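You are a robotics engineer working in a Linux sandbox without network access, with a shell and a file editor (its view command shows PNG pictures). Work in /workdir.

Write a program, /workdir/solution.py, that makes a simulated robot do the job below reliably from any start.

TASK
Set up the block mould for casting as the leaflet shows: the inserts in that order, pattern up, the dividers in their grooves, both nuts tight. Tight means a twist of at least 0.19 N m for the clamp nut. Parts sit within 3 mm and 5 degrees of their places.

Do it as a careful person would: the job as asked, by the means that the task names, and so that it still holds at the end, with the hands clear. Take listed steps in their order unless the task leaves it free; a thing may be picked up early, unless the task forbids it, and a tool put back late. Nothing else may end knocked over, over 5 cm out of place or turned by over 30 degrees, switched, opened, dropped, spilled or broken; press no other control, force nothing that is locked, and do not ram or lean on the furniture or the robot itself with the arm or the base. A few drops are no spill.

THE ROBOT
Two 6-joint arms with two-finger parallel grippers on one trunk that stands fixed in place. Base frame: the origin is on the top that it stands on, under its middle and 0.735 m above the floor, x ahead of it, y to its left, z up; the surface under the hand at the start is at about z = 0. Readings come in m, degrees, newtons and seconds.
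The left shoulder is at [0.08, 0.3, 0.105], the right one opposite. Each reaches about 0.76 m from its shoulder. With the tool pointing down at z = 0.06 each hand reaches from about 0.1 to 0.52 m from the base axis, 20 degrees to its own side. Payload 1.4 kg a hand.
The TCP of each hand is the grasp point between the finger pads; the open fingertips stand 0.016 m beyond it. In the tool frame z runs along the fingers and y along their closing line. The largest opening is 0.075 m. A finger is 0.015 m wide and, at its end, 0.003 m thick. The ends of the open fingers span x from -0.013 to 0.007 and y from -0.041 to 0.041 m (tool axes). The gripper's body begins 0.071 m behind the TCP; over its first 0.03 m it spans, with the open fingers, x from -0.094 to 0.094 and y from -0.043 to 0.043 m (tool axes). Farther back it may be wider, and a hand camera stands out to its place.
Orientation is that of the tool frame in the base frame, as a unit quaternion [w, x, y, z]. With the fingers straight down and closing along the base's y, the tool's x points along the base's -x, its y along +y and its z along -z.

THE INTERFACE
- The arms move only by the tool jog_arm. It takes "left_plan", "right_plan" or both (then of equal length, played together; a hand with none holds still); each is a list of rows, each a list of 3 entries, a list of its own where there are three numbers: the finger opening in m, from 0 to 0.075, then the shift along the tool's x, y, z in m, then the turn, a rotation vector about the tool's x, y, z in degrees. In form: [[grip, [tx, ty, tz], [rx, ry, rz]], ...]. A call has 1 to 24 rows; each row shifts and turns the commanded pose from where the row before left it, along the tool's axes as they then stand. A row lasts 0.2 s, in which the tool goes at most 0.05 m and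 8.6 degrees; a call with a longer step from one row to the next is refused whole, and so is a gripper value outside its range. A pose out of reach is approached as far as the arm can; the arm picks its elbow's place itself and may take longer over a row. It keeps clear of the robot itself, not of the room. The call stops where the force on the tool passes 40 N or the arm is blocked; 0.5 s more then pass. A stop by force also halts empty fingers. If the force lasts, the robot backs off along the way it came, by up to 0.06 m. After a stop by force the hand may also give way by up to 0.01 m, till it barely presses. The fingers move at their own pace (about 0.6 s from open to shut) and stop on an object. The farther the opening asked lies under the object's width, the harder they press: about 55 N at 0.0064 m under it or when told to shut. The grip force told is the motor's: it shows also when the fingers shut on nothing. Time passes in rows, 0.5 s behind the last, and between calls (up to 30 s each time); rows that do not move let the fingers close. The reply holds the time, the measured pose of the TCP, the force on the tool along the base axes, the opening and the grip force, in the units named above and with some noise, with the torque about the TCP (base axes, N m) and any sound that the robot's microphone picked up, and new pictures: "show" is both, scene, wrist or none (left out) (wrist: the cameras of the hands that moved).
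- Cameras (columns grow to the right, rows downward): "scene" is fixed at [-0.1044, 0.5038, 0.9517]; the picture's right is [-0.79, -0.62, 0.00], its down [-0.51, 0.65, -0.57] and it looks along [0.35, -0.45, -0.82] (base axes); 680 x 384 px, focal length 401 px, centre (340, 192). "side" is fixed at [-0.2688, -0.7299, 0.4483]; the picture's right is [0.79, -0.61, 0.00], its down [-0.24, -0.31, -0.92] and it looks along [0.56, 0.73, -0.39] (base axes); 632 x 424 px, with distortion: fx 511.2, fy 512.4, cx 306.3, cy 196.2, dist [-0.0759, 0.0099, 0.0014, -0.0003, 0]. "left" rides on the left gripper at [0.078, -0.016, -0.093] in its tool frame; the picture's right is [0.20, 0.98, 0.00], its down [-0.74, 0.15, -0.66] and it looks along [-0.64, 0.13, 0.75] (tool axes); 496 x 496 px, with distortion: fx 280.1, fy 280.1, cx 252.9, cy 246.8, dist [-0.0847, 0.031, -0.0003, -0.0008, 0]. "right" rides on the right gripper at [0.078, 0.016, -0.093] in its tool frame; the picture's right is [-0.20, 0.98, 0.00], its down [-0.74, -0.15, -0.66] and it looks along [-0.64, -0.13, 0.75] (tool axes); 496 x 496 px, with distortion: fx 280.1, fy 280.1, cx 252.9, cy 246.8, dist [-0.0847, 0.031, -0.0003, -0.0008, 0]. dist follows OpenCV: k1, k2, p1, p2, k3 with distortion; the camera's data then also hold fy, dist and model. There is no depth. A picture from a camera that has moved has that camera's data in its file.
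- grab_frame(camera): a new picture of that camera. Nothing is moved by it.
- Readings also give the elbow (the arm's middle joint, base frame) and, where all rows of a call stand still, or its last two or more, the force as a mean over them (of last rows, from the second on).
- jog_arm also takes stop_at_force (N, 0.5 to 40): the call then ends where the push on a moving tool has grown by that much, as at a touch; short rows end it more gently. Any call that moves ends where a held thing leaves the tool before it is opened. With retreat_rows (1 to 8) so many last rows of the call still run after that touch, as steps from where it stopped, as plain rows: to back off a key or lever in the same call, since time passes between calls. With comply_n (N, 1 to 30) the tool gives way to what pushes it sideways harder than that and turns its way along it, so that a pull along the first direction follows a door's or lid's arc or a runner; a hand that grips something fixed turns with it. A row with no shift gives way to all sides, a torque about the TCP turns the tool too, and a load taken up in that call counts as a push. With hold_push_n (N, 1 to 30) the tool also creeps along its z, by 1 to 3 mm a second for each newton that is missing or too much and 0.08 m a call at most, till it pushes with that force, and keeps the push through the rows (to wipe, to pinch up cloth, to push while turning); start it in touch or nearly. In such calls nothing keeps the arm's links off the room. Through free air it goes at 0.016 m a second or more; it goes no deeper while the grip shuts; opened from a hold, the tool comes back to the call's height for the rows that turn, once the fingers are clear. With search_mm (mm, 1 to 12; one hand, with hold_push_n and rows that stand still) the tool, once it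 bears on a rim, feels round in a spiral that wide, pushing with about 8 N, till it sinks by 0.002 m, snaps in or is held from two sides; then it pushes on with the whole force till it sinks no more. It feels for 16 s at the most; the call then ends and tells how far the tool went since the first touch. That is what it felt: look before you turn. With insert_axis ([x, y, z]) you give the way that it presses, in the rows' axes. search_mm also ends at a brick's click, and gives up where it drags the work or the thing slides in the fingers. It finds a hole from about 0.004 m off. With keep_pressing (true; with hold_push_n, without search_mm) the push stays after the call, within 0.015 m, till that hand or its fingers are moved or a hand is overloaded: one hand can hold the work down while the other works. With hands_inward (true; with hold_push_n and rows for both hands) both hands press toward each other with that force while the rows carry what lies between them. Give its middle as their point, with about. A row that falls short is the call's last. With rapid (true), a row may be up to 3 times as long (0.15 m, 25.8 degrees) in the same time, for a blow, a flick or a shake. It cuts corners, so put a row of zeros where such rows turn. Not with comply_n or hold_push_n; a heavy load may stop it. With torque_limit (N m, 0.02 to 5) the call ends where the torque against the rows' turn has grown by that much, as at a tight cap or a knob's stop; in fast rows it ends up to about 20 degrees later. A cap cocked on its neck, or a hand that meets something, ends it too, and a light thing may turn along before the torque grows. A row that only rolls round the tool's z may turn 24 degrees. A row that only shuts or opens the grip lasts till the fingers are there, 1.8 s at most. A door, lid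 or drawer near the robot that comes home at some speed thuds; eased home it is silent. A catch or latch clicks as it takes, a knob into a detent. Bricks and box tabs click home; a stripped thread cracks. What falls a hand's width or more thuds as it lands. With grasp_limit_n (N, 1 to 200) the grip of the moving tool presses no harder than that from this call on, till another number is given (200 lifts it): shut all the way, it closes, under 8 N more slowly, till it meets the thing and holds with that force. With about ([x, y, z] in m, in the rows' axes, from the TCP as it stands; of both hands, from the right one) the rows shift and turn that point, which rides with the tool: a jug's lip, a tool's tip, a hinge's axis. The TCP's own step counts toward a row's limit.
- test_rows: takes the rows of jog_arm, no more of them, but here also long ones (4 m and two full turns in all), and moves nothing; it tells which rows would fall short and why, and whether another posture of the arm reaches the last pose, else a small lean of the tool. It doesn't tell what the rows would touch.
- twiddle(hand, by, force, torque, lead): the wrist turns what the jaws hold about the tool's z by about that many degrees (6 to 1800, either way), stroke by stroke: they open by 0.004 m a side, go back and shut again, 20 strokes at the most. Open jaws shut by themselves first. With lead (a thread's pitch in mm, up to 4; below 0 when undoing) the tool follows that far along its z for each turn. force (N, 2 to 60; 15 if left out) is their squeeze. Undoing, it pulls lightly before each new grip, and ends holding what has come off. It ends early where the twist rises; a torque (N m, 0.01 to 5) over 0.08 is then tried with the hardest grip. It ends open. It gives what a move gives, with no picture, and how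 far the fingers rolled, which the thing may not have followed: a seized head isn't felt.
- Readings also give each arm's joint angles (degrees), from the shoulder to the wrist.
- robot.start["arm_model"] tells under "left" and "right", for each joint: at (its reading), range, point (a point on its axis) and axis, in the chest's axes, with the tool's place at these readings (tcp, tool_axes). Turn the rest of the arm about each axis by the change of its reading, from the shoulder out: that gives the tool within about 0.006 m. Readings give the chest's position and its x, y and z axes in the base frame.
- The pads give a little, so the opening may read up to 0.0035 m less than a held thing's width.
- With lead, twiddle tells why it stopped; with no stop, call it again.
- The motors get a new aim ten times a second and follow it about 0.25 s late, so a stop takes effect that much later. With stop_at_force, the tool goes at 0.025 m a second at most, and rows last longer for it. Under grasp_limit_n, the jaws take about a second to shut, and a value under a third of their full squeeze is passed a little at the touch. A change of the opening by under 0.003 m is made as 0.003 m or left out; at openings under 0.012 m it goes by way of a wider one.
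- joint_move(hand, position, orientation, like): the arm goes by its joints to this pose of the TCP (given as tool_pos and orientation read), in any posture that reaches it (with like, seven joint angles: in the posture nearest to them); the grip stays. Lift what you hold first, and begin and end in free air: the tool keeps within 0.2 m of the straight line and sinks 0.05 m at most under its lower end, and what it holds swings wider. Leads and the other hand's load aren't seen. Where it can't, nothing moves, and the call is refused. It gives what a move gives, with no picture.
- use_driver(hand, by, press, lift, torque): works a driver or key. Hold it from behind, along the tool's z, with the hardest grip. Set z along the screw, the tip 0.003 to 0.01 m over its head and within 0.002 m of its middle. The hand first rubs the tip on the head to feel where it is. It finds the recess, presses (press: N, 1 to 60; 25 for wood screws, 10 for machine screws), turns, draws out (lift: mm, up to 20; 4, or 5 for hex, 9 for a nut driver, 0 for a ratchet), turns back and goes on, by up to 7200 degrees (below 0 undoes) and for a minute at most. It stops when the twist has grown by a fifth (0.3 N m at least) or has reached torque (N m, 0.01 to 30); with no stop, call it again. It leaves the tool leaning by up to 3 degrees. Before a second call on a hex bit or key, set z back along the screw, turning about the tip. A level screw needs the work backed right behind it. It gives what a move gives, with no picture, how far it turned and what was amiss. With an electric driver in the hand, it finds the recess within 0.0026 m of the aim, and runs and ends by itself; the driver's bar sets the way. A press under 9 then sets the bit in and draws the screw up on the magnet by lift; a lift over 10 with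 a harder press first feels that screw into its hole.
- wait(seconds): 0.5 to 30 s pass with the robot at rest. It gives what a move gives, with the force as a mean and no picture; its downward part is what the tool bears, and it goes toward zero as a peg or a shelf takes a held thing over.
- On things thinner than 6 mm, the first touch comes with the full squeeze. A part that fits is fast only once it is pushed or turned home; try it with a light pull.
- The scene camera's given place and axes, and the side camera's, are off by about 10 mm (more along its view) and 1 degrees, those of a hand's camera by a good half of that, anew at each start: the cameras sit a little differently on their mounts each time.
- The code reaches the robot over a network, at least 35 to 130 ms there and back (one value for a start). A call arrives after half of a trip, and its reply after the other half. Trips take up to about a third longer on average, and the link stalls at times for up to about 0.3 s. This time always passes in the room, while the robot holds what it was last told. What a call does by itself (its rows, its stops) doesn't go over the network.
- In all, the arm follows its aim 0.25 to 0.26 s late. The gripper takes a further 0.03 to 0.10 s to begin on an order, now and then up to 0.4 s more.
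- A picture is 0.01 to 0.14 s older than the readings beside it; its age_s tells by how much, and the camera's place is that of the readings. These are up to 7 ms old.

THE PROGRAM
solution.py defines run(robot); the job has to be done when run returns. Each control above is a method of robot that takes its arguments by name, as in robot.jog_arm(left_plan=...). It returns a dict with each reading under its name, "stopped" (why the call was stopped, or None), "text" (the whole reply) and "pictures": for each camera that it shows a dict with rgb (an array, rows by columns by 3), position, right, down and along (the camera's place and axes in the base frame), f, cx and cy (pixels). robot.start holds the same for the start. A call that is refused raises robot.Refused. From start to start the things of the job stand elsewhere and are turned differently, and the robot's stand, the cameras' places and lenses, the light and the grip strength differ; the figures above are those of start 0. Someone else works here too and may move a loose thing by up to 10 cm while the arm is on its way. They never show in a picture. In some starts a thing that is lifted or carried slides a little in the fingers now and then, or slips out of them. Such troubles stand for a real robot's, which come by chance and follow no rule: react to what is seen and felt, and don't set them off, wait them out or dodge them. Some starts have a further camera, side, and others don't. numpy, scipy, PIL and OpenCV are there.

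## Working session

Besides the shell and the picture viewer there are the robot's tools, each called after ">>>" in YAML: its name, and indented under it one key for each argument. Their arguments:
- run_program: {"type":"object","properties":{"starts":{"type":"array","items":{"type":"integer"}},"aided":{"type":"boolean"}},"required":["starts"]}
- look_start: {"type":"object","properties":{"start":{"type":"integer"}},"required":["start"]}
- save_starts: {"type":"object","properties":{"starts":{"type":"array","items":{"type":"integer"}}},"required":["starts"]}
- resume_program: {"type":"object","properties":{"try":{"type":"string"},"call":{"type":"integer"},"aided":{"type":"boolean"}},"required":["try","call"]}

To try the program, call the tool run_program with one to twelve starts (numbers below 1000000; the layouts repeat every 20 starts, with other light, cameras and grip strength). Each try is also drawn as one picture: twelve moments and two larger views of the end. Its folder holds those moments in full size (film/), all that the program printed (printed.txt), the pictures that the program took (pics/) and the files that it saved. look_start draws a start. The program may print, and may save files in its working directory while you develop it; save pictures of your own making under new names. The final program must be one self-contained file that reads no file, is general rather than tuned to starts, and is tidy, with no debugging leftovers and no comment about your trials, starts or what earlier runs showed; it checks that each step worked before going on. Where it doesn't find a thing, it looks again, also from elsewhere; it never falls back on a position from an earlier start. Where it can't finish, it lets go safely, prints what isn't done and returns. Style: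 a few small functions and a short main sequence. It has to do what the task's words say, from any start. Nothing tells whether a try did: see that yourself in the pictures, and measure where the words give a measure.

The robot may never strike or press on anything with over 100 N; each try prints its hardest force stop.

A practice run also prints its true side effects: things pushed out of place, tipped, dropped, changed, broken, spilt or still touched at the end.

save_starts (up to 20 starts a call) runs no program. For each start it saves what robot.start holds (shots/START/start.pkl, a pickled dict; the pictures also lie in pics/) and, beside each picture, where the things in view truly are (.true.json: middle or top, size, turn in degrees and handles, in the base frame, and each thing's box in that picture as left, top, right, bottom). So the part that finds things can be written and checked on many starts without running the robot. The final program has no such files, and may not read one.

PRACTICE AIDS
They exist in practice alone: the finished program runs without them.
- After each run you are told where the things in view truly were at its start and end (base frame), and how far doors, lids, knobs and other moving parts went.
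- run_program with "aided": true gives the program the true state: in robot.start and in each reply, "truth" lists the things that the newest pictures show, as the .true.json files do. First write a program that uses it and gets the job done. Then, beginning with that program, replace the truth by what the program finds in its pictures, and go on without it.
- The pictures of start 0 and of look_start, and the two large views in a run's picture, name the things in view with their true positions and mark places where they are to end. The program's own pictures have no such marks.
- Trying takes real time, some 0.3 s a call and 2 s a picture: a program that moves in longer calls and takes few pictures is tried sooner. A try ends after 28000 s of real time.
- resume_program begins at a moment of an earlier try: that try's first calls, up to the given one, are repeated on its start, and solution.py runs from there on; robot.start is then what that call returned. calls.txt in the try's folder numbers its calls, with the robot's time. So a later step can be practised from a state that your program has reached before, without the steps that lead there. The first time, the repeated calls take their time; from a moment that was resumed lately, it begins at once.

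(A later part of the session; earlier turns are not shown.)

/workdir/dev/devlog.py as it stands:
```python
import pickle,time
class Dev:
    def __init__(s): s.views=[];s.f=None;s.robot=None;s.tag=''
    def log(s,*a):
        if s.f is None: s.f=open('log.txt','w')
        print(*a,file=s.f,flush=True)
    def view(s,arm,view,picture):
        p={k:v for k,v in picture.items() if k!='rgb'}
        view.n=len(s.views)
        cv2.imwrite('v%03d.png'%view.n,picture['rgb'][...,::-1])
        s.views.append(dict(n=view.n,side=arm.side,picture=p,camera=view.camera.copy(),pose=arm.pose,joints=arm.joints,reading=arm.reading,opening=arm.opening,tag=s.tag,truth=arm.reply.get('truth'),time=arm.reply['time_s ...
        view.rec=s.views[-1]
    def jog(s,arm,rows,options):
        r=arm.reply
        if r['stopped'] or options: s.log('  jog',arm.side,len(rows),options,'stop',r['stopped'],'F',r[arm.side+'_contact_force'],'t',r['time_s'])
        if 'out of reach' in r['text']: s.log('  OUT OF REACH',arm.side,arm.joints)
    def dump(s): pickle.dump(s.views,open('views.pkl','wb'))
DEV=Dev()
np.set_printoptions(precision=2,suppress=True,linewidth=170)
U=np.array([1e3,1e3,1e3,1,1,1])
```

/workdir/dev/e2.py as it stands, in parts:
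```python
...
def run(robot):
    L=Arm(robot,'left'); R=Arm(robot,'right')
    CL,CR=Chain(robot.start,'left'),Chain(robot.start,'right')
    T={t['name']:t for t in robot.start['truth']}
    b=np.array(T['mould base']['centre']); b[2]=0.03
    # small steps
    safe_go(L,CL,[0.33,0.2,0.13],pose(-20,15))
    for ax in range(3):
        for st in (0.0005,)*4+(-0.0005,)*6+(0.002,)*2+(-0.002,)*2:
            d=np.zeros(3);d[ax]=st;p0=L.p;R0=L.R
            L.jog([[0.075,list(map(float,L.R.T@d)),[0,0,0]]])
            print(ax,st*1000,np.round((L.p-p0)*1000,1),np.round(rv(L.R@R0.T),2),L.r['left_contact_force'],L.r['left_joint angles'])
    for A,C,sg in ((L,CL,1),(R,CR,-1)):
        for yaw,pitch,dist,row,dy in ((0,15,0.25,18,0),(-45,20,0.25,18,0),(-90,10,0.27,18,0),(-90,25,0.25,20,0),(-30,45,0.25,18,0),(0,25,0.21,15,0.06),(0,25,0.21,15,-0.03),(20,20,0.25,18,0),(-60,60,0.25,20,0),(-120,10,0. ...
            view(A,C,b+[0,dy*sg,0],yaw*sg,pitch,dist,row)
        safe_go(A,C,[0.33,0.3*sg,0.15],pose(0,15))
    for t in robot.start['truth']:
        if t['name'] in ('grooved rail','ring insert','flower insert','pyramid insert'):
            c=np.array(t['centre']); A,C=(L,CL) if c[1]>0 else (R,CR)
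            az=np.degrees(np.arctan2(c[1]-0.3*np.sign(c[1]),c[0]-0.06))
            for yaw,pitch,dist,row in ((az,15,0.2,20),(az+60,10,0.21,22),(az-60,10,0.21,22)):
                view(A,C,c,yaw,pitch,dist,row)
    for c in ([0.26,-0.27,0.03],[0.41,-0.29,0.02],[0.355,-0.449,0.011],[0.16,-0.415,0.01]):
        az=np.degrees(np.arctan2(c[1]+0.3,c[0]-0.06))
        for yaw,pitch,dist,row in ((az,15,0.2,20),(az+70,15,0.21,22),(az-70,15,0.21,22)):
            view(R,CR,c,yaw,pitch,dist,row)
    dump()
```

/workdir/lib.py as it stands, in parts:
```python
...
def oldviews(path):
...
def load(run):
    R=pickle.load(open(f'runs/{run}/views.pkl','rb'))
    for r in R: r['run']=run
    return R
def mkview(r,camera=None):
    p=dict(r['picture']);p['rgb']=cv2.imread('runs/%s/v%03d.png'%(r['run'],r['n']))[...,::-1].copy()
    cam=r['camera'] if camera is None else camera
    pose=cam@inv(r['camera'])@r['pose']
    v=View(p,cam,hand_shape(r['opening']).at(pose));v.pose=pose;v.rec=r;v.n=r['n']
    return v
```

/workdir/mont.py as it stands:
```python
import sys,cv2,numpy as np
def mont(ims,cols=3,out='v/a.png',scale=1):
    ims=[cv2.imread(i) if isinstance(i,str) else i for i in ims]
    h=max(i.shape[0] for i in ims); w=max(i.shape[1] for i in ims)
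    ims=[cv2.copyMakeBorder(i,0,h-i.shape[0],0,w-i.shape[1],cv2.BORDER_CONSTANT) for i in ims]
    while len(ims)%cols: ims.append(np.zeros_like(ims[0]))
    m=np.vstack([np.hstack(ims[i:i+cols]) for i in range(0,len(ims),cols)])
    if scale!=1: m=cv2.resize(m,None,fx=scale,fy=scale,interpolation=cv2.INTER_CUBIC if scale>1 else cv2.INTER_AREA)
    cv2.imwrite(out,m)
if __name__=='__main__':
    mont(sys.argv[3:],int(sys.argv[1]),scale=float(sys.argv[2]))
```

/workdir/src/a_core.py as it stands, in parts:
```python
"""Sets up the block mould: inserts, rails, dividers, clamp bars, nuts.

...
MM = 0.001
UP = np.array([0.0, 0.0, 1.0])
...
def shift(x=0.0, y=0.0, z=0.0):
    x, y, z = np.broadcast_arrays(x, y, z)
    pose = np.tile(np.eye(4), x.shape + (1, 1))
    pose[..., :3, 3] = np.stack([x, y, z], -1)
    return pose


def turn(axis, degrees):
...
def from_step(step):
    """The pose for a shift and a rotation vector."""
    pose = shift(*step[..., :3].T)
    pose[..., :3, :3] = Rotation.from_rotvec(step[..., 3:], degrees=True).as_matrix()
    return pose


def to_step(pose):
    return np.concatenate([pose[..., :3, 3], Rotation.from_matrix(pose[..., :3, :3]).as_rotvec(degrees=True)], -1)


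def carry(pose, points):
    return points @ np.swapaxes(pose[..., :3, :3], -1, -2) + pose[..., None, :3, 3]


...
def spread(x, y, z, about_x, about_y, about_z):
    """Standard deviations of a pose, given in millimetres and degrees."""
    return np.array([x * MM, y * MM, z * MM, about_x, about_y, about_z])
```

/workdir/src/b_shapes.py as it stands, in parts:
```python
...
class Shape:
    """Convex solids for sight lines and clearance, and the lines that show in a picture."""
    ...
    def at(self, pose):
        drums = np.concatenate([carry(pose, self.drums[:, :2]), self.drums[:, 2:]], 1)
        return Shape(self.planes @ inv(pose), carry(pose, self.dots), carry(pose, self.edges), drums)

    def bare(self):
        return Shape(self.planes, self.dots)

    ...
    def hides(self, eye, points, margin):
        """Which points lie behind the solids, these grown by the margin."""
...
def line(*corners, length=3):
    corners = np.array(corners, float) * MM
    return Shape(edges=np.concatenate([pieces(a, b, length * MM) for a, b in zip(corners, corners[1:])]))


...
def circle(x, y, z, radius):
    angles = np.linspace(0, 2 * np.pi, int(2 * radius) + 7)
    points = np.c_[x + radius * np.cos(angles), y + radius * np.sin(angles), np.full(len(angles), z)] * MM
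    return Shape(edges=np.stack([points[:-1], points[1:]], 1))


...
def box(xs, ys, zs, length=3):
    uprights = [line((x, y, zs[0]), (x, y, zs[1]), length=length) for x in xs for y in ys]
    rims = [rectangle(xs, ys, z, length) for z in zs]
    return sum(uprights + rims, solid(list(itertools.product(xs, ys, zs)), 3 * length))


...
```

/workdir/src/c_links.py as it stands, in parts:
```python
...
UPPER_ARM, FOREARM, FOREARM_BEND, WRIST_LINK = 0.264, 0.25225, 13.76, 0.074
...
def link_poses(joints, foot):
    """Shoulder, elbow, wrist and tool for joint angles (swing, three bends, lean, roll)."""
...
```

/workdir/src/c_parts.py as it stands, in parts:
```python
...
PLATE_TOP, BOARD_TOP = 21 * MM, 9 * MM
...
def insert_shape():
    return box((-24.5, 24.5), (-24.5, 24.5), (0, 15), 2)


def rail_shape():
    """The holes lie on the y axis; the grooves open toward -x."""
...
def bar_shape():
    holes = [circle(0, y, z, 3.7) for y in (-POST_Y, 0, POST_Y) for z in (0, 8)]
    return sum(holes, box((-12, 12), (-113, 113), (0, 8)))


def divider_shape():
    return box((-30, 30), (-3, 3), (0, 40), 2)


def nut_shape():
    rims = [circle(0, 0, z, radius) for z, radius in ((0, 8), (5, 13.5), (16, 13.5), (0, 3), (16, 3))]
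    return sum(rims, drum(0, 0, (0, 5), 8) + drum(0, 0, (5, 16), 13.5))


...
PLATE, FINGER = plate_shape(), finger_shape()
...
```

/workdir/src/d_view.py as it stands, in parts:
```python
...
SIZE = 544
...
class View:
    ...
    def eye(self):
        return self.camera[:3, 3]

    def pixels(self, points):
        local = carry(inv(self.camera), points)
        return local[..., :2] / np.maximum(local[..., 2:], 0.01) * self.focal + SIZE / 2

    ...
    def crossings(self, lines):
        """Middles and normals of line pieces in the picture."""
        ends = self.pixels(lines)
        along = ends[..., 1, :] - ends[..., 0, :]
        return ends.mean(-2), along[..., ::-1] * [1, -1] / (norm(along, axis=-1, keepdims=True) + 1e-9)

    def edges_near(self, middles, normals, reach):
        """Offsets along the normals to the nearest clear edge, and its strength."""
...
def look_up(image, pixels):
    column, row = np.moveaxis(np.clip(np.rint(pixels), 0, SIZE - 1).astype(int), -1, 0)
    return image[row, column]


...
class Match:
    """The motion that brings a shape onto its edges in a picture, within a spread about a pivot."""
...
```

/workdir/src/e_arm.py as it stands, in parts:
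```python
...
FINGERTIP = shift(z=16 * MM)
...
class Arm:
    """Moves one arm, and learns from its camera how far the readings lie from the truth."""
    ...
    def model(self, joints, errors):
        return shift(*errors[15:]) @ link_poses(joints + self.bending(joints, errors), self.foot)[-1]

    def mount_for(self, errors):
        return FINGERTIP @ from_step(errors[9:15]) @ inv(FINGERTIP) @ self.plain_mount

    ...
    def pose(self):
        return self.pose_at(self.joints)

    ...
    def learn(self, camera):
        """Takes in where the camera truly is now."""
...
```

View /workdir/v/a.png

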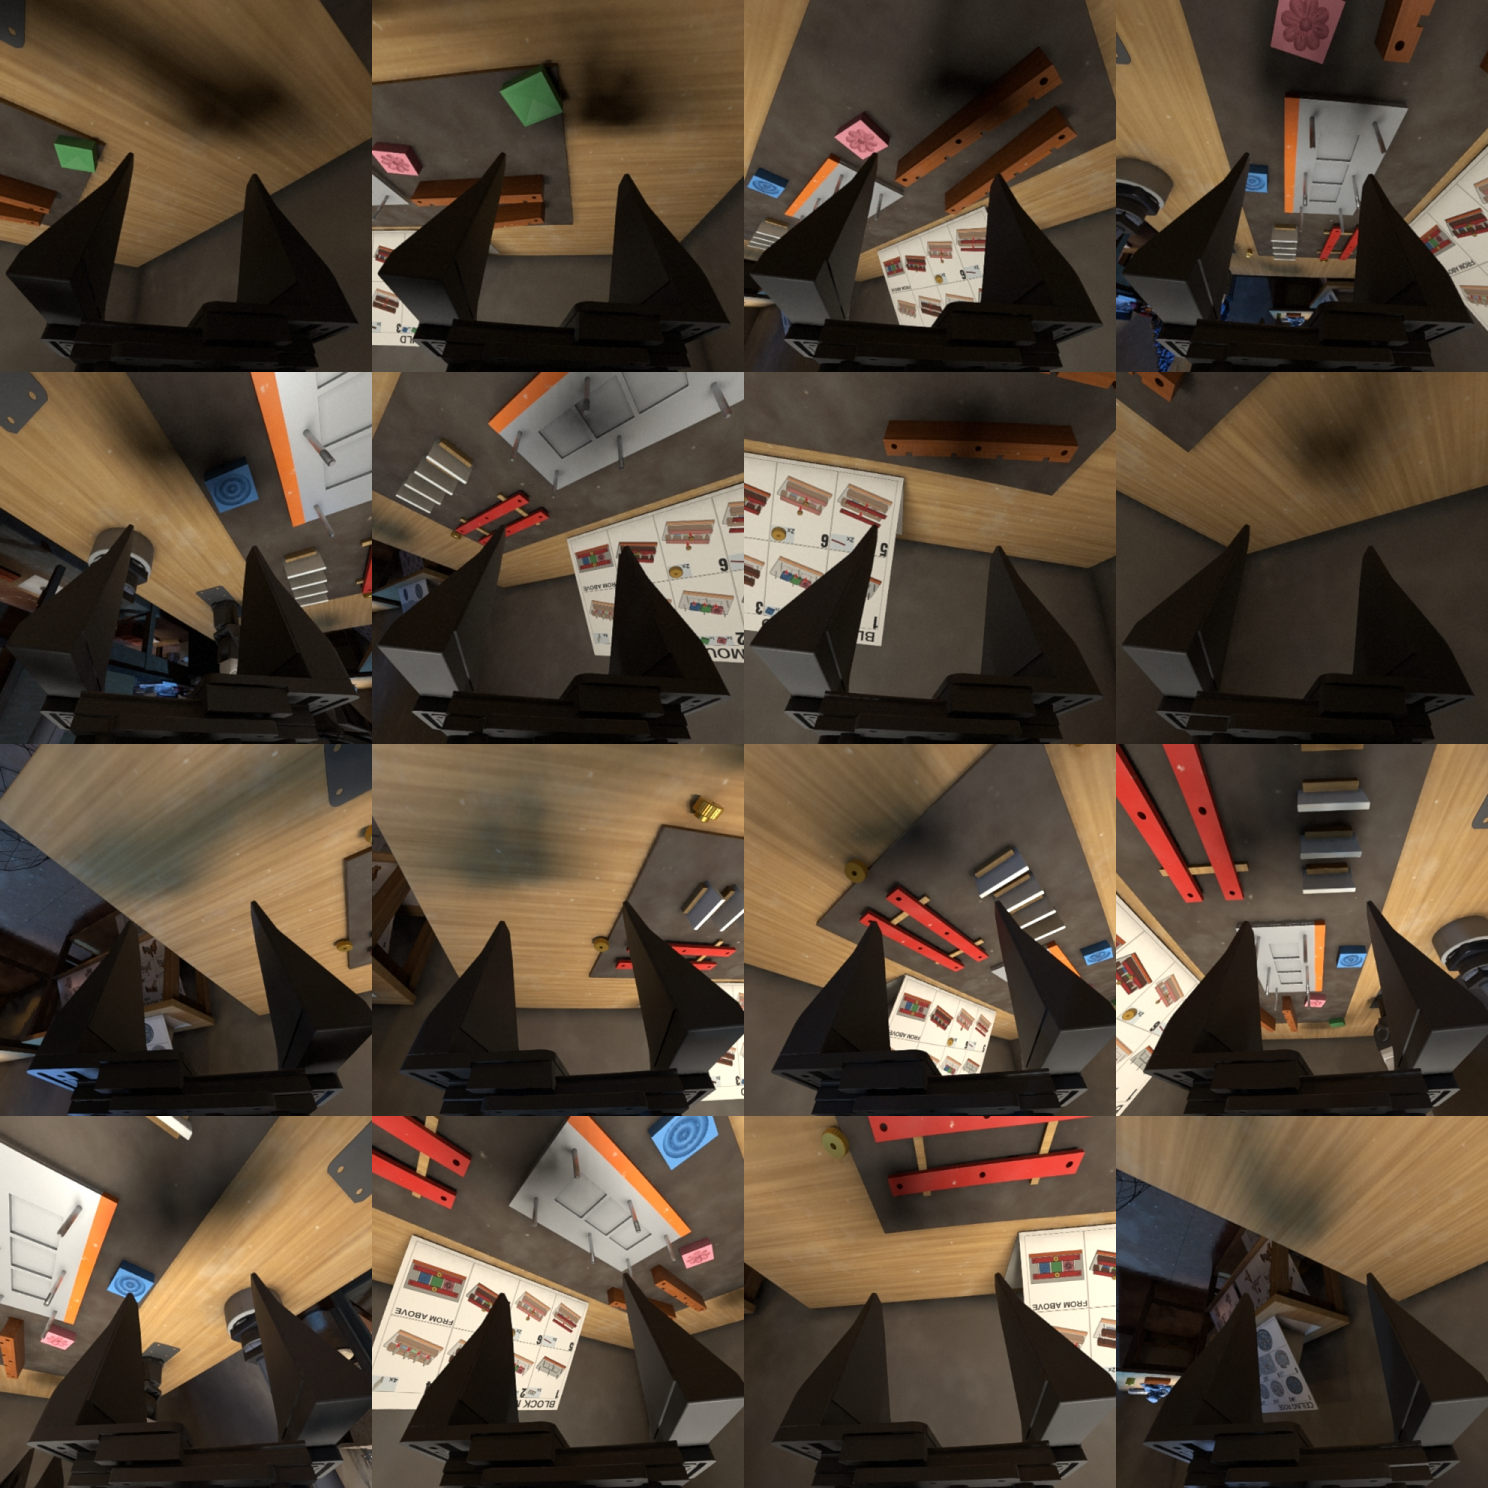

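```bash
cd /workdir; cat > t.py <<'E'
from lib import *
BOARD=box((-160,200),(-450,450),(-21,-12),8)
out={}
for run in ['008_start%d'%s for s in (0,1,7,8,12,15)]:
    R=load(run);tr=pickle.load(open(f'runs/{run}/truth.pkl','rb'))
    b=[t for t in tr if t['name']=='mould base'][0]['centre'];P=shift(b[0],b[1],PLATE_TOP);F=(PLATE+BOARD).at(P)
    class Rb: start=pickle.load(open('shots/%s/start.pkl'%run.split('start')[1],'rb'))
    for side in('left','right'):
        A=Arm(Rb,side);rs=[r for r in R if r['side']==side]
        S=[]
        for r in sorted(rs,key=lambda r:r['tag']):
            A.joints=r['joints'];A.fix=np.eye(4)
            v=mkview(r,A.pose@A.mount_for(A.errors))
            m=Match(v,F,v.camera,spread(8,8,8,3,3,3) if len(A.sightings)<2 else spread(5,5,5,1.5,1.5,1.5))
            ok=m.share>.6 and m.doubt[:3].max()<.0012
            if ok: A.learn(inv(m.motion)@v.camera);S.append((r['joints'],inv(m.motion)@v.camera,r['n']))
        out[run,side]=(S,A.plain_mount,A.foot)
        j,c=map(np.array,zip(*A.sightings))
        e=to_step(A.mount_for(A.errors)@inv(c)@A.model(j,A.errors))*U
        print(run,side,len(j),'rms',e.std(0),'off',A.errors[:9],A.errors[9:15]*U,A.errors[15:]*1e3)
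pickle.dump(out,open('cal.pkl','wb'))
E
python3 t.py
```

```text
008_start0 left 11 rms [0.87 1.14 0.74 0.18 0.34 0.26] off [-0.32  0.22 -0.96 -1.98 -1.57 -0.68  0.18  2.07  2.48] [ 1.64  4.52 -0.72 -0.14 -0.19 -0.82] [-11.64   0.35  -0.21]
008_start0 right 11 rms [0.78 1.27 1.17 0.31 0.64 0.33] off [ 0.68  0.12 -0.59  0.57  1.95  3.85  0.35  1.62  2.18] [ 1.08  0.25 -0.19  0.69 -0.49  0.08] [-1.07 -2.25 -0.86]
008_start1 left 12 rms [1.33 0.82 0.34 0.23 0.3  0.19] off [ 1.11  0.01  0.55  2.03  3.38 -0.5  -0.09  0.27 -0.82] [-1.54 -2.27  1.19  0.3  -0.73  0.58] [ 9.8   1.51 -2.77]
008_start1 right 6 rms [1.29 0.74 0.82 0.19 0.34 0.26] off [ 0.06 -0.04 -0.91 -2.42  0.48 -3.68  0.65  0.54 -0.08] [-0.25 -0.08 -0.31  0.07 -0.61 -0.14] [-12.72   3.9    1.12]
008_start7 left 12 rms [0.61 0.7  0.51 0.17 0.24 0.21] off [-0.09 -0.17 -0.28 -0.43 -0.55 -3.08 -0.06  1.57  1.13] [ 3.24  0.7  -0.31 -0.4  -0.12 -0.43] [-2.44  3.23 -0.93]
008_start7 right 6 rms [1.11 2.13 0.8  0.15 0.37 0.33] off [ 0.79 -0.86 -0.88  1.87  1.33 -0.13  2.04  1.26  1.43] [ 1.88  0.21 -0.78  0.09 -0.58 -0.09] [ 0.79 -0.68  0.93]
008_start8 left 11 rms [0.65 0.71 0.69 0.17 0.31 0.25] off [-0.11  0.03 -0.37 -2.13  0.25  1.03  0.18  1.33  0.4 ] [-0.07 -1.55  0.27  0.13 -0.56  0.55] [-10.37   0.41  -1.57]
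008_start8 right 9 rms [0.68 1.21 1.36 0.3  0.53 0.32] off [ 0.25 -0.1   0.63 -0.25  1.13 -4.21  0.65  1.62  0.97] [ 1.01 -0.02  0.06  0.64 -0.21 -0.19] [ 0.37  2.6  -1.01]
008_start12 left 9 rms [0.96 0.86 0.71 0.13 0.26 0.19] off [-0.3   0.03 -1.01 -1.36 -0.89  3.58  0.29  1.7   2.  ] [ 0.42  2.53 -0.59 -0.68 -0.28 -0.44] [-8.14 -1.11  0.6 ]
008_start12 right 12 rms [0.65 1.05 0.63 0.26 0.36 0.23] off [ 0.07  0.15 -0.36 -0.66  0.41 -1.09  0.19  0.59  0.59] [ 0.15  0.72  0.6   0.47 -0.55 -0.32] [-5.02  1.45 -1.94]
008_start15 left 9 rms [1.2  1.23 0.92 0.14 0.48 0.24] off [ 0.38 -0.14 -0.83 -0.7   0.57  1.13  0.36  1.94  2.59] [ 1.65  2.72 -1.29 -0.43 -0.69 -0.59] [-5.62  1.54  1.19]
008_start15 right 10 rms [0.42 1.13 0.78 0.25 0.45 0.21] off [ 0.4   0.28 -1.   -0.02  0.61  0.76  0.24  1.19  2.09] [ 3.31  0.59 -0.32  0.75  0.35 -0.19] [-4.26 -2.51 -0.46]
```

```bash
cd /workdir; cat > t2.py <<'E'
from lib import *
out=pickle.load(open('cal.pkl','rb'))
def torques(j,foot):
    sh,el,wr,tool=link_poses(j,foot)
    com=carry(tool,np.array([[-.044,0,-.10]]))[:,0]
    j4=el@shift(z=FOREARM)
    def tq(frame,axis,masses): return sum(m*(np.cross(p-frame[:,:3,3],-UP)*frame[:,:3,axis]).sum(-1) for m,p in masses)
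    ms=[(1.0,com),(.4,wr[:,:3,3]),(.4,j4[:,:3,3]),(.5,(el[:,:3,3]+j4[:,:3,3])/2),(.7,el[:,:3,3])]
    return np.stack([tq(sh,1,ms),tq(el,1,ms[:4]),tq(j4,1,ms[:2]),tq(wr,0,ms[:1])],-1)
def trial(name,foot_s,mount_s,sag_s,back_s,link_s=0):
    res=[];pars=[];loo=[]
    for (run,side),(S,M,foot) in out.items():
        if len(S)<9: continue
        j=np.array([s[0] for s in S]);c=np.array([s[1] for s in S]);tq=torques(j,foot)
        sp=np.r_[[3.]*6,[sag_s]*4,[back_s]*2,spread(mount_s,mount_s,mount_s,.7,.7,.7),[foot_s*MM]*2,foot_s*MM/3]
        def f(x):
            e=x*sp;q=j+e[:6];q[:,1:5]+=tq*e[6:10];q[:,3:5]+=np.tanh(tq[:,2:]/.01)*e[10:12]
            T=shift(*e[18:])@link_poses(q,foot)[-1]
            return to_step(FINGERTIP@from_step(e[12:18])@inv(FINGERTIP)@M@inv(c)@T)
        r=least_squares(lambda x:np.r_[(f(x)/spread(1,1,1,.3,.3,.3)).ravel(),x],np.zeros(21))
        res.append(f(r.x)*U);pars.append(r.x*sp)
    res=np.concatenate(res);print(name,'rms',res.std(0));return np.array(pars)
trial('foot,mount1',20,1,3,0)
p=trial('nofoot,mount4',0.01,4,3,0);
p=trial('foot,mount4',20,4,3,0);print(p[:,12:15]*1e3,p[:,18:]*1e3)
p=trial('foot,mount4,back',20,4,3,1);print(p[:,:12])
p=trial('foot,mount4,nosag',20,4,0.01,0)
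E
python3 t2.py
```

```text
foot,mount1 rms [0.6  0.98 0.76 0.23 0.39 0.25]
nofoot,mount4 rms [1.89 1.39 1.02 0.27 0.41 0.27]
foot,mount4 rms [0.45 0.93 0.77 0.23 0.39 0.25]
[[ 1.75  6.09 -3.29]
 [ 1.38  0.79 -0.48]
 [-2.64 -3.74  2.57]
 [ 3.95  1.41 -0.92]
 [-0.43 -2.56 -0.2 ]
 [ 1.86  0.01  1.36]
 [ 0.22  3.87 -2.09]
 [ 0.49  1.13  2.78]
 [ 1.64  3.96 -4.96]
 [ 4.47  1.37  0.4 ]] [[-11.44  -0.77  -4.04]
 [ -0.61  -1.81  -3.54]
 [  8.81   2.32  -7.89]
 [ -2.03   2.9   -4.35]
 [-10.36   0.67  -5.49]
 [  0.68   3.24  -3.77]
 [ -8.36  -1.67  -0.57]
 [ -4.97   1.43  -3.62]
 [ -5.59   0.52  -0.17]
 [ -3.82  -1.62  -0.75]]
foot,mount4,back rms [0.45 0.92 0.77 0.23 0.39 0.25]
[[-0.39  0.1  -1.67 -1.8  -1.52 -1.36  0.27  1.86  1.91  0.14  0.38  0.29]
 [ 0.59  0.09 -1.76  0.83  1.92  3.67  0.33  1.96  2.4   0.15  0.24 -0.16]
 [ 1.22  0.35 -1.31  3.28  3.36  0.11 -0.28  0.62 -0.02  0.    0.1  -0.06]
 [-0.19 -0.09 -0.79  0.21 -0.53 -3.39 -0.06  0.4   1.3   0.03  0.13  0.14]
 [-0.07  0.16 -1.71 -1.33  0.29  1.51  0.14  1.51  1.05  0.04  0.05  0.14]
 [ 0.18 -0.14 -1.    0.36  1.08 -4.23  0.51  2.1   0.83  0.23  0.37 -0.05]
 [-0.33 -0.08 -1.52 -1.32 -0.94  3.02  0.29  2.08  1.04 -0.02 -0.15 -0.17]
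 [ 0.07  0.16 -1.62  0.14  0.44 -1.32  0.16  0.97  1.87  0.08 -0.02 -0.06]
 [ 0.36 -0.24 -0.81 -1.16  0.61  0.58  0.34  1.96  1.6   0.02  0.11  0.06]
 [ 0.26  0.24 -1.95  0.19  0.57  0.45  0.22  1.84  2.97 -0.04  0.01 -0.02]]
foot,mount4,nosag rms [0.56 0.94 0.85 0.23 0.41 0.24]
```

```bash
cd /workdir; cat > t.py <<'E'
from lib import *
G=[]
V=oldviews('runs/007_start0/log.pkl')
for v in V: v.pose=v.tool
G+=[V[0:3],V[4:7]]
for run in ['008_start%d'%s for s in (0,1,7,8,12,15)]:
    R=load(run)
    for side in('left','right'):
        rs=[r for r in R if r['side']==side];M=inv(rs[0]['pose'])@rs[0]['camera']
        vs=[]
        for r in [r for r in rs if r['tag']=='calib']+rs[5:7]:
            v=mkview(r);v.camera=M;v.pose=np.eye(4);v.w=r['opening'];vs.append(v)
        G.append(vs)
for g in G:
    for v in g: v.hand=Shape();v.camera=inv(v.pose)@v.camera
def lines(p):
    def pl(c,ns):
        c=np.array(c,float)*MM;o=[]
        for a,b,n in zip(c,c[1:],ns):
            t=np.linspace(a,b,n+1);o.append(np.stack([t[:-1],t[1:]],1))
        return np.concatenate(o)
    return np.concatenate([pl([(4.5,0,16),(4.5,p[0],16)],[3]),pl([(4.5,p[0],16),(p[1],p[2],p[3]),(p[4],p[5],-36)],[16,14]),pl([(p[6],0,16),(p[7],0,13),(p[8],0,5),(p[9],p[10],-16)],[3,7,14])])
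def both(p,w):
    L=lines(p)+[0,w/2,0];return np.concatenate([L,L*[1,-1,1]])
p=np.array([3,4.5,8,-12,4.5,18,-2,-8,-16.5,-36,0.])
X=[]
for g in G:
    s=Shape(edges=both(p,g[0].w));m=Match(g[0],s,FINGERTIP,spread(4,4,4,.6,.6,.6));X.append(m.step*m.spread)
X=np.array(X);sp=spread(3,3,3,.5,.5,.5)
for it in range(4):
    obs=[]
    for k,g in enumerate(G):
        for v in g:
            L=carry(FINGERTIP@from_step(X[k])@inv(FINGERTIP),both(p,v.w));mid,nr=v.crossings(L);d,s=v.edges_near(mid,nr,3 if it<2 else 1.5)
            obs.append((k,v,mid+d[:,None]*nr,nr,s>.05))
    def f(x):
        pp=x[:11];XX=x[11:].reshape(-1,6);Ts=FINGERTIP@from_step(XX*sp)@inv(FINGERTIP);B={}
        r=[]
        for k,v,t,nr,ok in obs:
            if v.w not in B: B[v.w]=both(pp,v.w).mean(1)
            r.append(((v.pixels(carry(Ts[k],B[v.w]))-t)*nr).sum(1)[ok])
        return np.concatenate(r+[XX.ravel()*1.0,(pp-p)*.1])
    r=least_squares(f,np.r_[p,(X/sp).ravel()],loss='cauchy',f_scale=.5,max_nfev=8);p=r.x[:11];X=r.x[11:].reshape(-1,6)*sp
    print(p,np.median(np.abs(r.fun)))
print(X*U,(X*U).mean(0))
for k,g in enumerate(G[:8]):
    e=[]
    for v in g:
        m=Match(v,Shape(edges=both(p,v.w)),FINGERTIP,spread(4,4,4,.6,.6,.6));e.append(np.r_[(m.step*m.spread-X[k])*U,m.share])
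    print(np.array(e)[:,[0,1,2,6]].ravel())
E
time python3 t.py
```

```text
[  2.67   5.07   7.44 -10.99   5.55  17.82  -5.64  -8.66 -15.76 -34.41   1.13] 0.1516567001050262
[  2.69   4.52   7.43 -10.89   4.49  17.87  -5.81  -8.77 -16.41 -35.23   1.08] 0.1373268464681957
[  2.68   4.48   7.43 -10.82   4.45  17.89  -5.96  -8.8  -16.49 -35.26   1.08] 0.13588652687281016
[  2.68   4.47   7.43 -10.81   4.44  17.89  -6.    -8.81 -16.5  -35.28   1.08] 0.13558409174497582
[[-0.07 -6.22  0.26 -0.   -0.43  0.1 ]
 [ 0.31 -0.78  0.64 -0.42 -0.03  0.46]
 [-0.9  -6.17  0.62 -0.06 -0.31 -0.11]
 [-0.12 -0.2   0.81 -0.19  0.04  1.  ]
 [ 3.87  3.69 -6.04 -0.35  0.06 -0.37]
 [ 3.98  1.45  0.98  0.43  0.46  0.59]
 [-2.18 -2.1  -0.98  0.35 -0.33 -0.43]
 [-2.12 -4.23  5.09  0.06 -0.22 -0.03]
 [ 1.14  2.83 -3.68 -0.37  0.   -0.08]
 [-1.2   0.2  -4.54 -0.34 -0.41  0.39]
 [ 1.16 -3.77  1.42  0.57 -0.17  0.18]
 [ 0.95 -0.86 -3.96 -0.05 -0.1   0.25]
 [-0.25 -4.22  4.15  0.23  0.17  0.06]
 [-3.1  -0.91 -0.16 -0.37 -1.2   0.03]] [ 0.11 -1.52 -0.38 -0.04 -0.18  0.14]
[-0.02 -0.05  0.25  0.97  0.05 -0.03 -0.12  0.99 -0.02 -0.    0.11  0.96]
[-0.19  0.12  0.19  0.99  0.12  0.09 -0.25  0.99  0.07 -0.09 -0.11  0.97]
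[ 0.05  0.03 -0.05  0.98  0.04  0.05 -0.    1.    0.05  0.01  0.03  0.98 -0.01  0.09 -0.07  0.94  0.04  0.02  0.04  0.97  0.06  0.03  0.    0.99  0.27 -0.06 -0.4   0.99
  0.03  0.11 -0.04  0.96  0.02  0.03  0.1   0.97]
[ 0.03 -0.12 -0.07  0.92  0.07 -0.11  0.06  0.98  0.08 -0.13 -0.13  0.98  0.01 -0.2  -0.11  0.96  0.07 -0.1   0.06  0.99  0.14 -0.14 -0.29  0.97  0.44  0.07 -0.87  0.92
  0.11 -0.19 -0.31  0.98  0.04 -0.12  0.11  0.98]
[ 0.04  0.06 -0.03  1.    0.07  0.09  0.09  1.   -0.01  0.07  0.05  1.    0.03  0.08 -0.12  0.99  0.04  0.09  0.11  0.99  0.05  0.15 -0.12  0.98  0.04 -0.05 -0.32  0.95
  0.09  0.12 -0.06  0.96  0.09  0.05 -0.05  1.  ]
[ 0.02 -0.11 -0.06  0.99  0.01 -0.15 -0.16  0.96  0.03 -0.11 -0.16  0.97  0.04 -0.1   0.08  0.98]
[ 0.06  0.05 -0.01  0.99  0.05  0.08  0.14  0.96  0.07  0.01  0.07  0.99  0.03  0.06 -0.05  0.99  0.04  0.07  0.14  0.98  0.07  0.11 -0.09  0.97  0.18 -0.04 -0.33  0.97
  0.05  0.11 -0.05  0.96  0.07  0.01  0.02  1.  ]
[-0.01  0.   -0.07  0.99  0.05 -0.02 -0.11  0.95  0.06 -0.02 -0.24  0.97  0.07  0.05  0.2   1.  ]
real	0m16.765s
user	0m20.367s
sys	0m0.906s
```

```bash
cd /workdir; cat > t.py <<'E'
from lib import *
BOARD=box((-160,200),(-450,450),(-21,-12),8)
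cal=pickle.load(open('cal.pkl','rb'))
SH={'flower insert':(insert_shape(),-.0095),'pyramid insert':(insert_shape(),-.0095),'ring insert':(insert_shape(),-.0095),'grooved rail':(rail_shape().at(shift(.002)),-.02),'clamp bar':(bar_shape(),-.004),'divider':(divider_shape(),-.02),'clamp nut':(nut_shape(),-.008)}
D={};DB=[]
for run in ['008_start%d'%s for s in (0,1,7,8,12,15)]:
    R=load(run);tr=pickle.load(open(f'runs/{run}/truth.pkl','rb'))
    b=[t for t in tr if t['name']=='mould base'][0]['centre'];P=shift(b[0],b[1],PLATE_TOP);F=(PLATE+BOARD).at(P)
    class Rb: start=pickle.load(open('shots/%s/start.pkl'%run.split('start')[1],'rb'))
    parts=[(t['name'],SH[t['name']][0].at(shift(*t['centre'])@turn('z',t['yaw']+90)@shift(z=SH[t['name']][1])),t) for t in tr if t['name'] in SH]
    allp=sum((p[1].bare() for p in parts),PLATE.at(P).bare())
    for side in('left','right'):
        A=Arm(Rb,side);S=cal[run,side][0]
        for j,c,n in S: A.joints=j;A.learn(c)
        A.fix=np.eye(4);known={n:c for j,c,n in S};loc={}
        for r in [r for r in R if r['side']==side]:
            A.joints=r['joints'];cam=known.get(r['n'],A.pose@A.mount_for(A.errors));r['best']=cam;DB.append(r)
            v=mkview(r,cam);ch=np.log(cv2.GaussianBlur(v.rgb,None,1)+2);ch=np.dstack([ch[...,0]-ch[...,1],ch[...,2]-ch[...,1],ch[...,1]])
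            uv=np.stack(np.meshgrid(np.arange(0,SIZE,4),np.arange(0,380,4)),-1).reshape(-1,2)
            ray=np.c_[(uv-SIZE/2)/v.focal,np.ones(len(uv))]@cam[:3,:3].T;ok=(ray[:,2]<-.3)&look_up(v.inside,uv);uv,ray=uv[ok],ray[ok]
            X=v.eye+ray*(-v.eye[2]/ray[:,2:]);ok=~v.hand.hides(v.eye,X,.008);uv,X,ray=uv[ok],X[ok],ray[ok]
            for nme,s,t in parts:
                h=s.bare().hides(v.eye,X,-.004 if nme not in('clamp bar','divider') else -.002)
                if h.any() and t['tilt']<20:
                    for n2,s2,t2 in parts:
                        if t2 is not t: h[h]&=~s2.bare().hides(v.eye,X[h],.002)
                    loc.setdefault(nme,[]).append(look_up(ch,uv[h]))
            free=~allp.hides(v.eye,X,.012);L=X-P[:3,3]
            loc.setdefault('wood',[]).append(look_up(ch,uv[free&((L[:,0]<-.18)|(np.abs(L[:,1])>.47))&(X[:,0]>.13)&(X[:,0]<.55)&(np.abs(X[:,1])<.55)]))
            loc.setdefault('board',[]).append(look_up(ch,uv[free&(L[:,0]>-.14)&(L[:,0]<.18)&(np.abs(L[:,1])<.43)]))
            L=v.eye+ray*((PLATE_TOP-v.eye[2])/ray[:,2:])-P[:3,3]
            loc.setdefault('plate',[]).append(look_up(ch,uv[(L[:,0]>-.05)&(L[:,0]<.065)&(np.abs(L[:,1])<.12)]))
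            loc.setdefault('strip',[]).append(look_up(ch,uv[(L[:,0]>-.067)&(L[:,0]<-.057)&(np.abs(L[:,1])<.12)]))
        w=np.median(np.concatenate(loc['plate']),0);print(run,side,w)
        for k in loc: D.setdefault(k,[]).append(np.concatenate(loc[k])-[w[0],w[1],0])
pickle.dump(DB,open('db.pkl','wb'))
im=np.full((800,1100,3),255,np.uint8)
col={'flower insert':(200,100,255),'pyramid insert':(0,160,0),'ring insert':(255,0,0),'grooved rail':(0,60,130),'clamp bar':(0,0,255),'divider':(160,160,0),'clamp nut':(0,200,230),'wood':(150,190,150),'board':(90,90,90),'plate':(200,200,200),'strip':(0,130,255)}
px=lambda a,b:(int(400+a*280),int(280-b*220))
for a in np.arange(-1,2.6,.5): cv2.line(im,px(a,-3),px(a,2),(225,225,225));cv2.putText(im,str(a),px(a,1.2),0,.4,0)
for a in np.arange(-2,1.3,.5): cv2.line(im,px(-2,a),px(3,a),(225,225,225));cv2.putText(im,str(a),px(-1.4,a),0,.4,0)
for k in ['wood','board','plate','strip','divider','grooved rail','clamp bar','flower insert','pyramid insert','ring insert','clamp nut']:
    x=np.concatenate(D[k]);print(k,len(x),np.percentile(x,[5,50,95],axis=0).T.ravel())
    for p in x[np.random.permutation(len(x))[:6000 if k in('wood','board') else 1500]]: cv2.circle(im,px(*p[:2]),1,col[k],-1)
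cv2.imwrite('v/a.png',im)
E
time python3 t.py
```

```text
008_start0 left [-0.   -0.03  4.97]
008_start0 right [-0.02 -0.08  4.83]
008_start1 left [ 0.05 -0.07  5.04]
008_start1 right [ 0.05 -0.07  4.73]
008_start7 left [ 0.07 -0.11  5.07]
008_start7 right [ 0.06 -0.13  4.8 ]
008_start8 left [ 0.01 -0.04  4.75]
008_start8 right [ 0.03 -0.06  5.02]
008_start12 left [ 0.04 -0.07  4.78]
008_start12 right [ 0.04 -0.07  5.03]
008_start15 left [-0.01 -0.03  4.77]
008_start15 right [ 0.03 -0.05  4.91]
wood 108603 [ 0.12  0.21  0.25 -0.43 -0.36 -0.22  4.17  4.74  5.05]
board 245368 [ 0.09  0.12  0.15 -0.15 -0.12 -0.08  3.66  4.27  4.53]
plate 202405 [-0.01  0.    0.06 -0.06  0.    0.02  3.9   4.93  5.36]
strip 21867 [ 0.41  0.62  0.76 -1.1  -0.75 -0.44  3.82  4.78  5.08]
divider 7456 [-0.08  0.06  0.22 -0.39 -0.07  0.14  3.88  4.46  5.25]
grooved rail 16775 [ 0.51  0.62  0.83 -1.17 -0.79 -0.51  2.65  3.55  4.52]
clamp bar 13377 [ 0.99  1.16  1.47 -0.34 -0.14 -0.08  2.95  4.04  4.34]
flower insert 2863 [0.43 0.55 0.66 0.03 0.08 0.1  3.62 4.43 4.99]
pyramid insert 2217 [-0.54 -0.49 -0.39 -0.68 -0.47 -0.39  4.04  4.98  5.24]
ring insert 9089 [-0.58 -0.48 -0.39  0.32  0.38  0.44  3.74  4.73  5.13]
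clamp nut 666 [ 0.05  0.23  0.39 -1.37 -0.88 -0.44  3.82  4.72  5.37]
real	0m21.765s
user	0m21.318s
sys	0m1.247s
```

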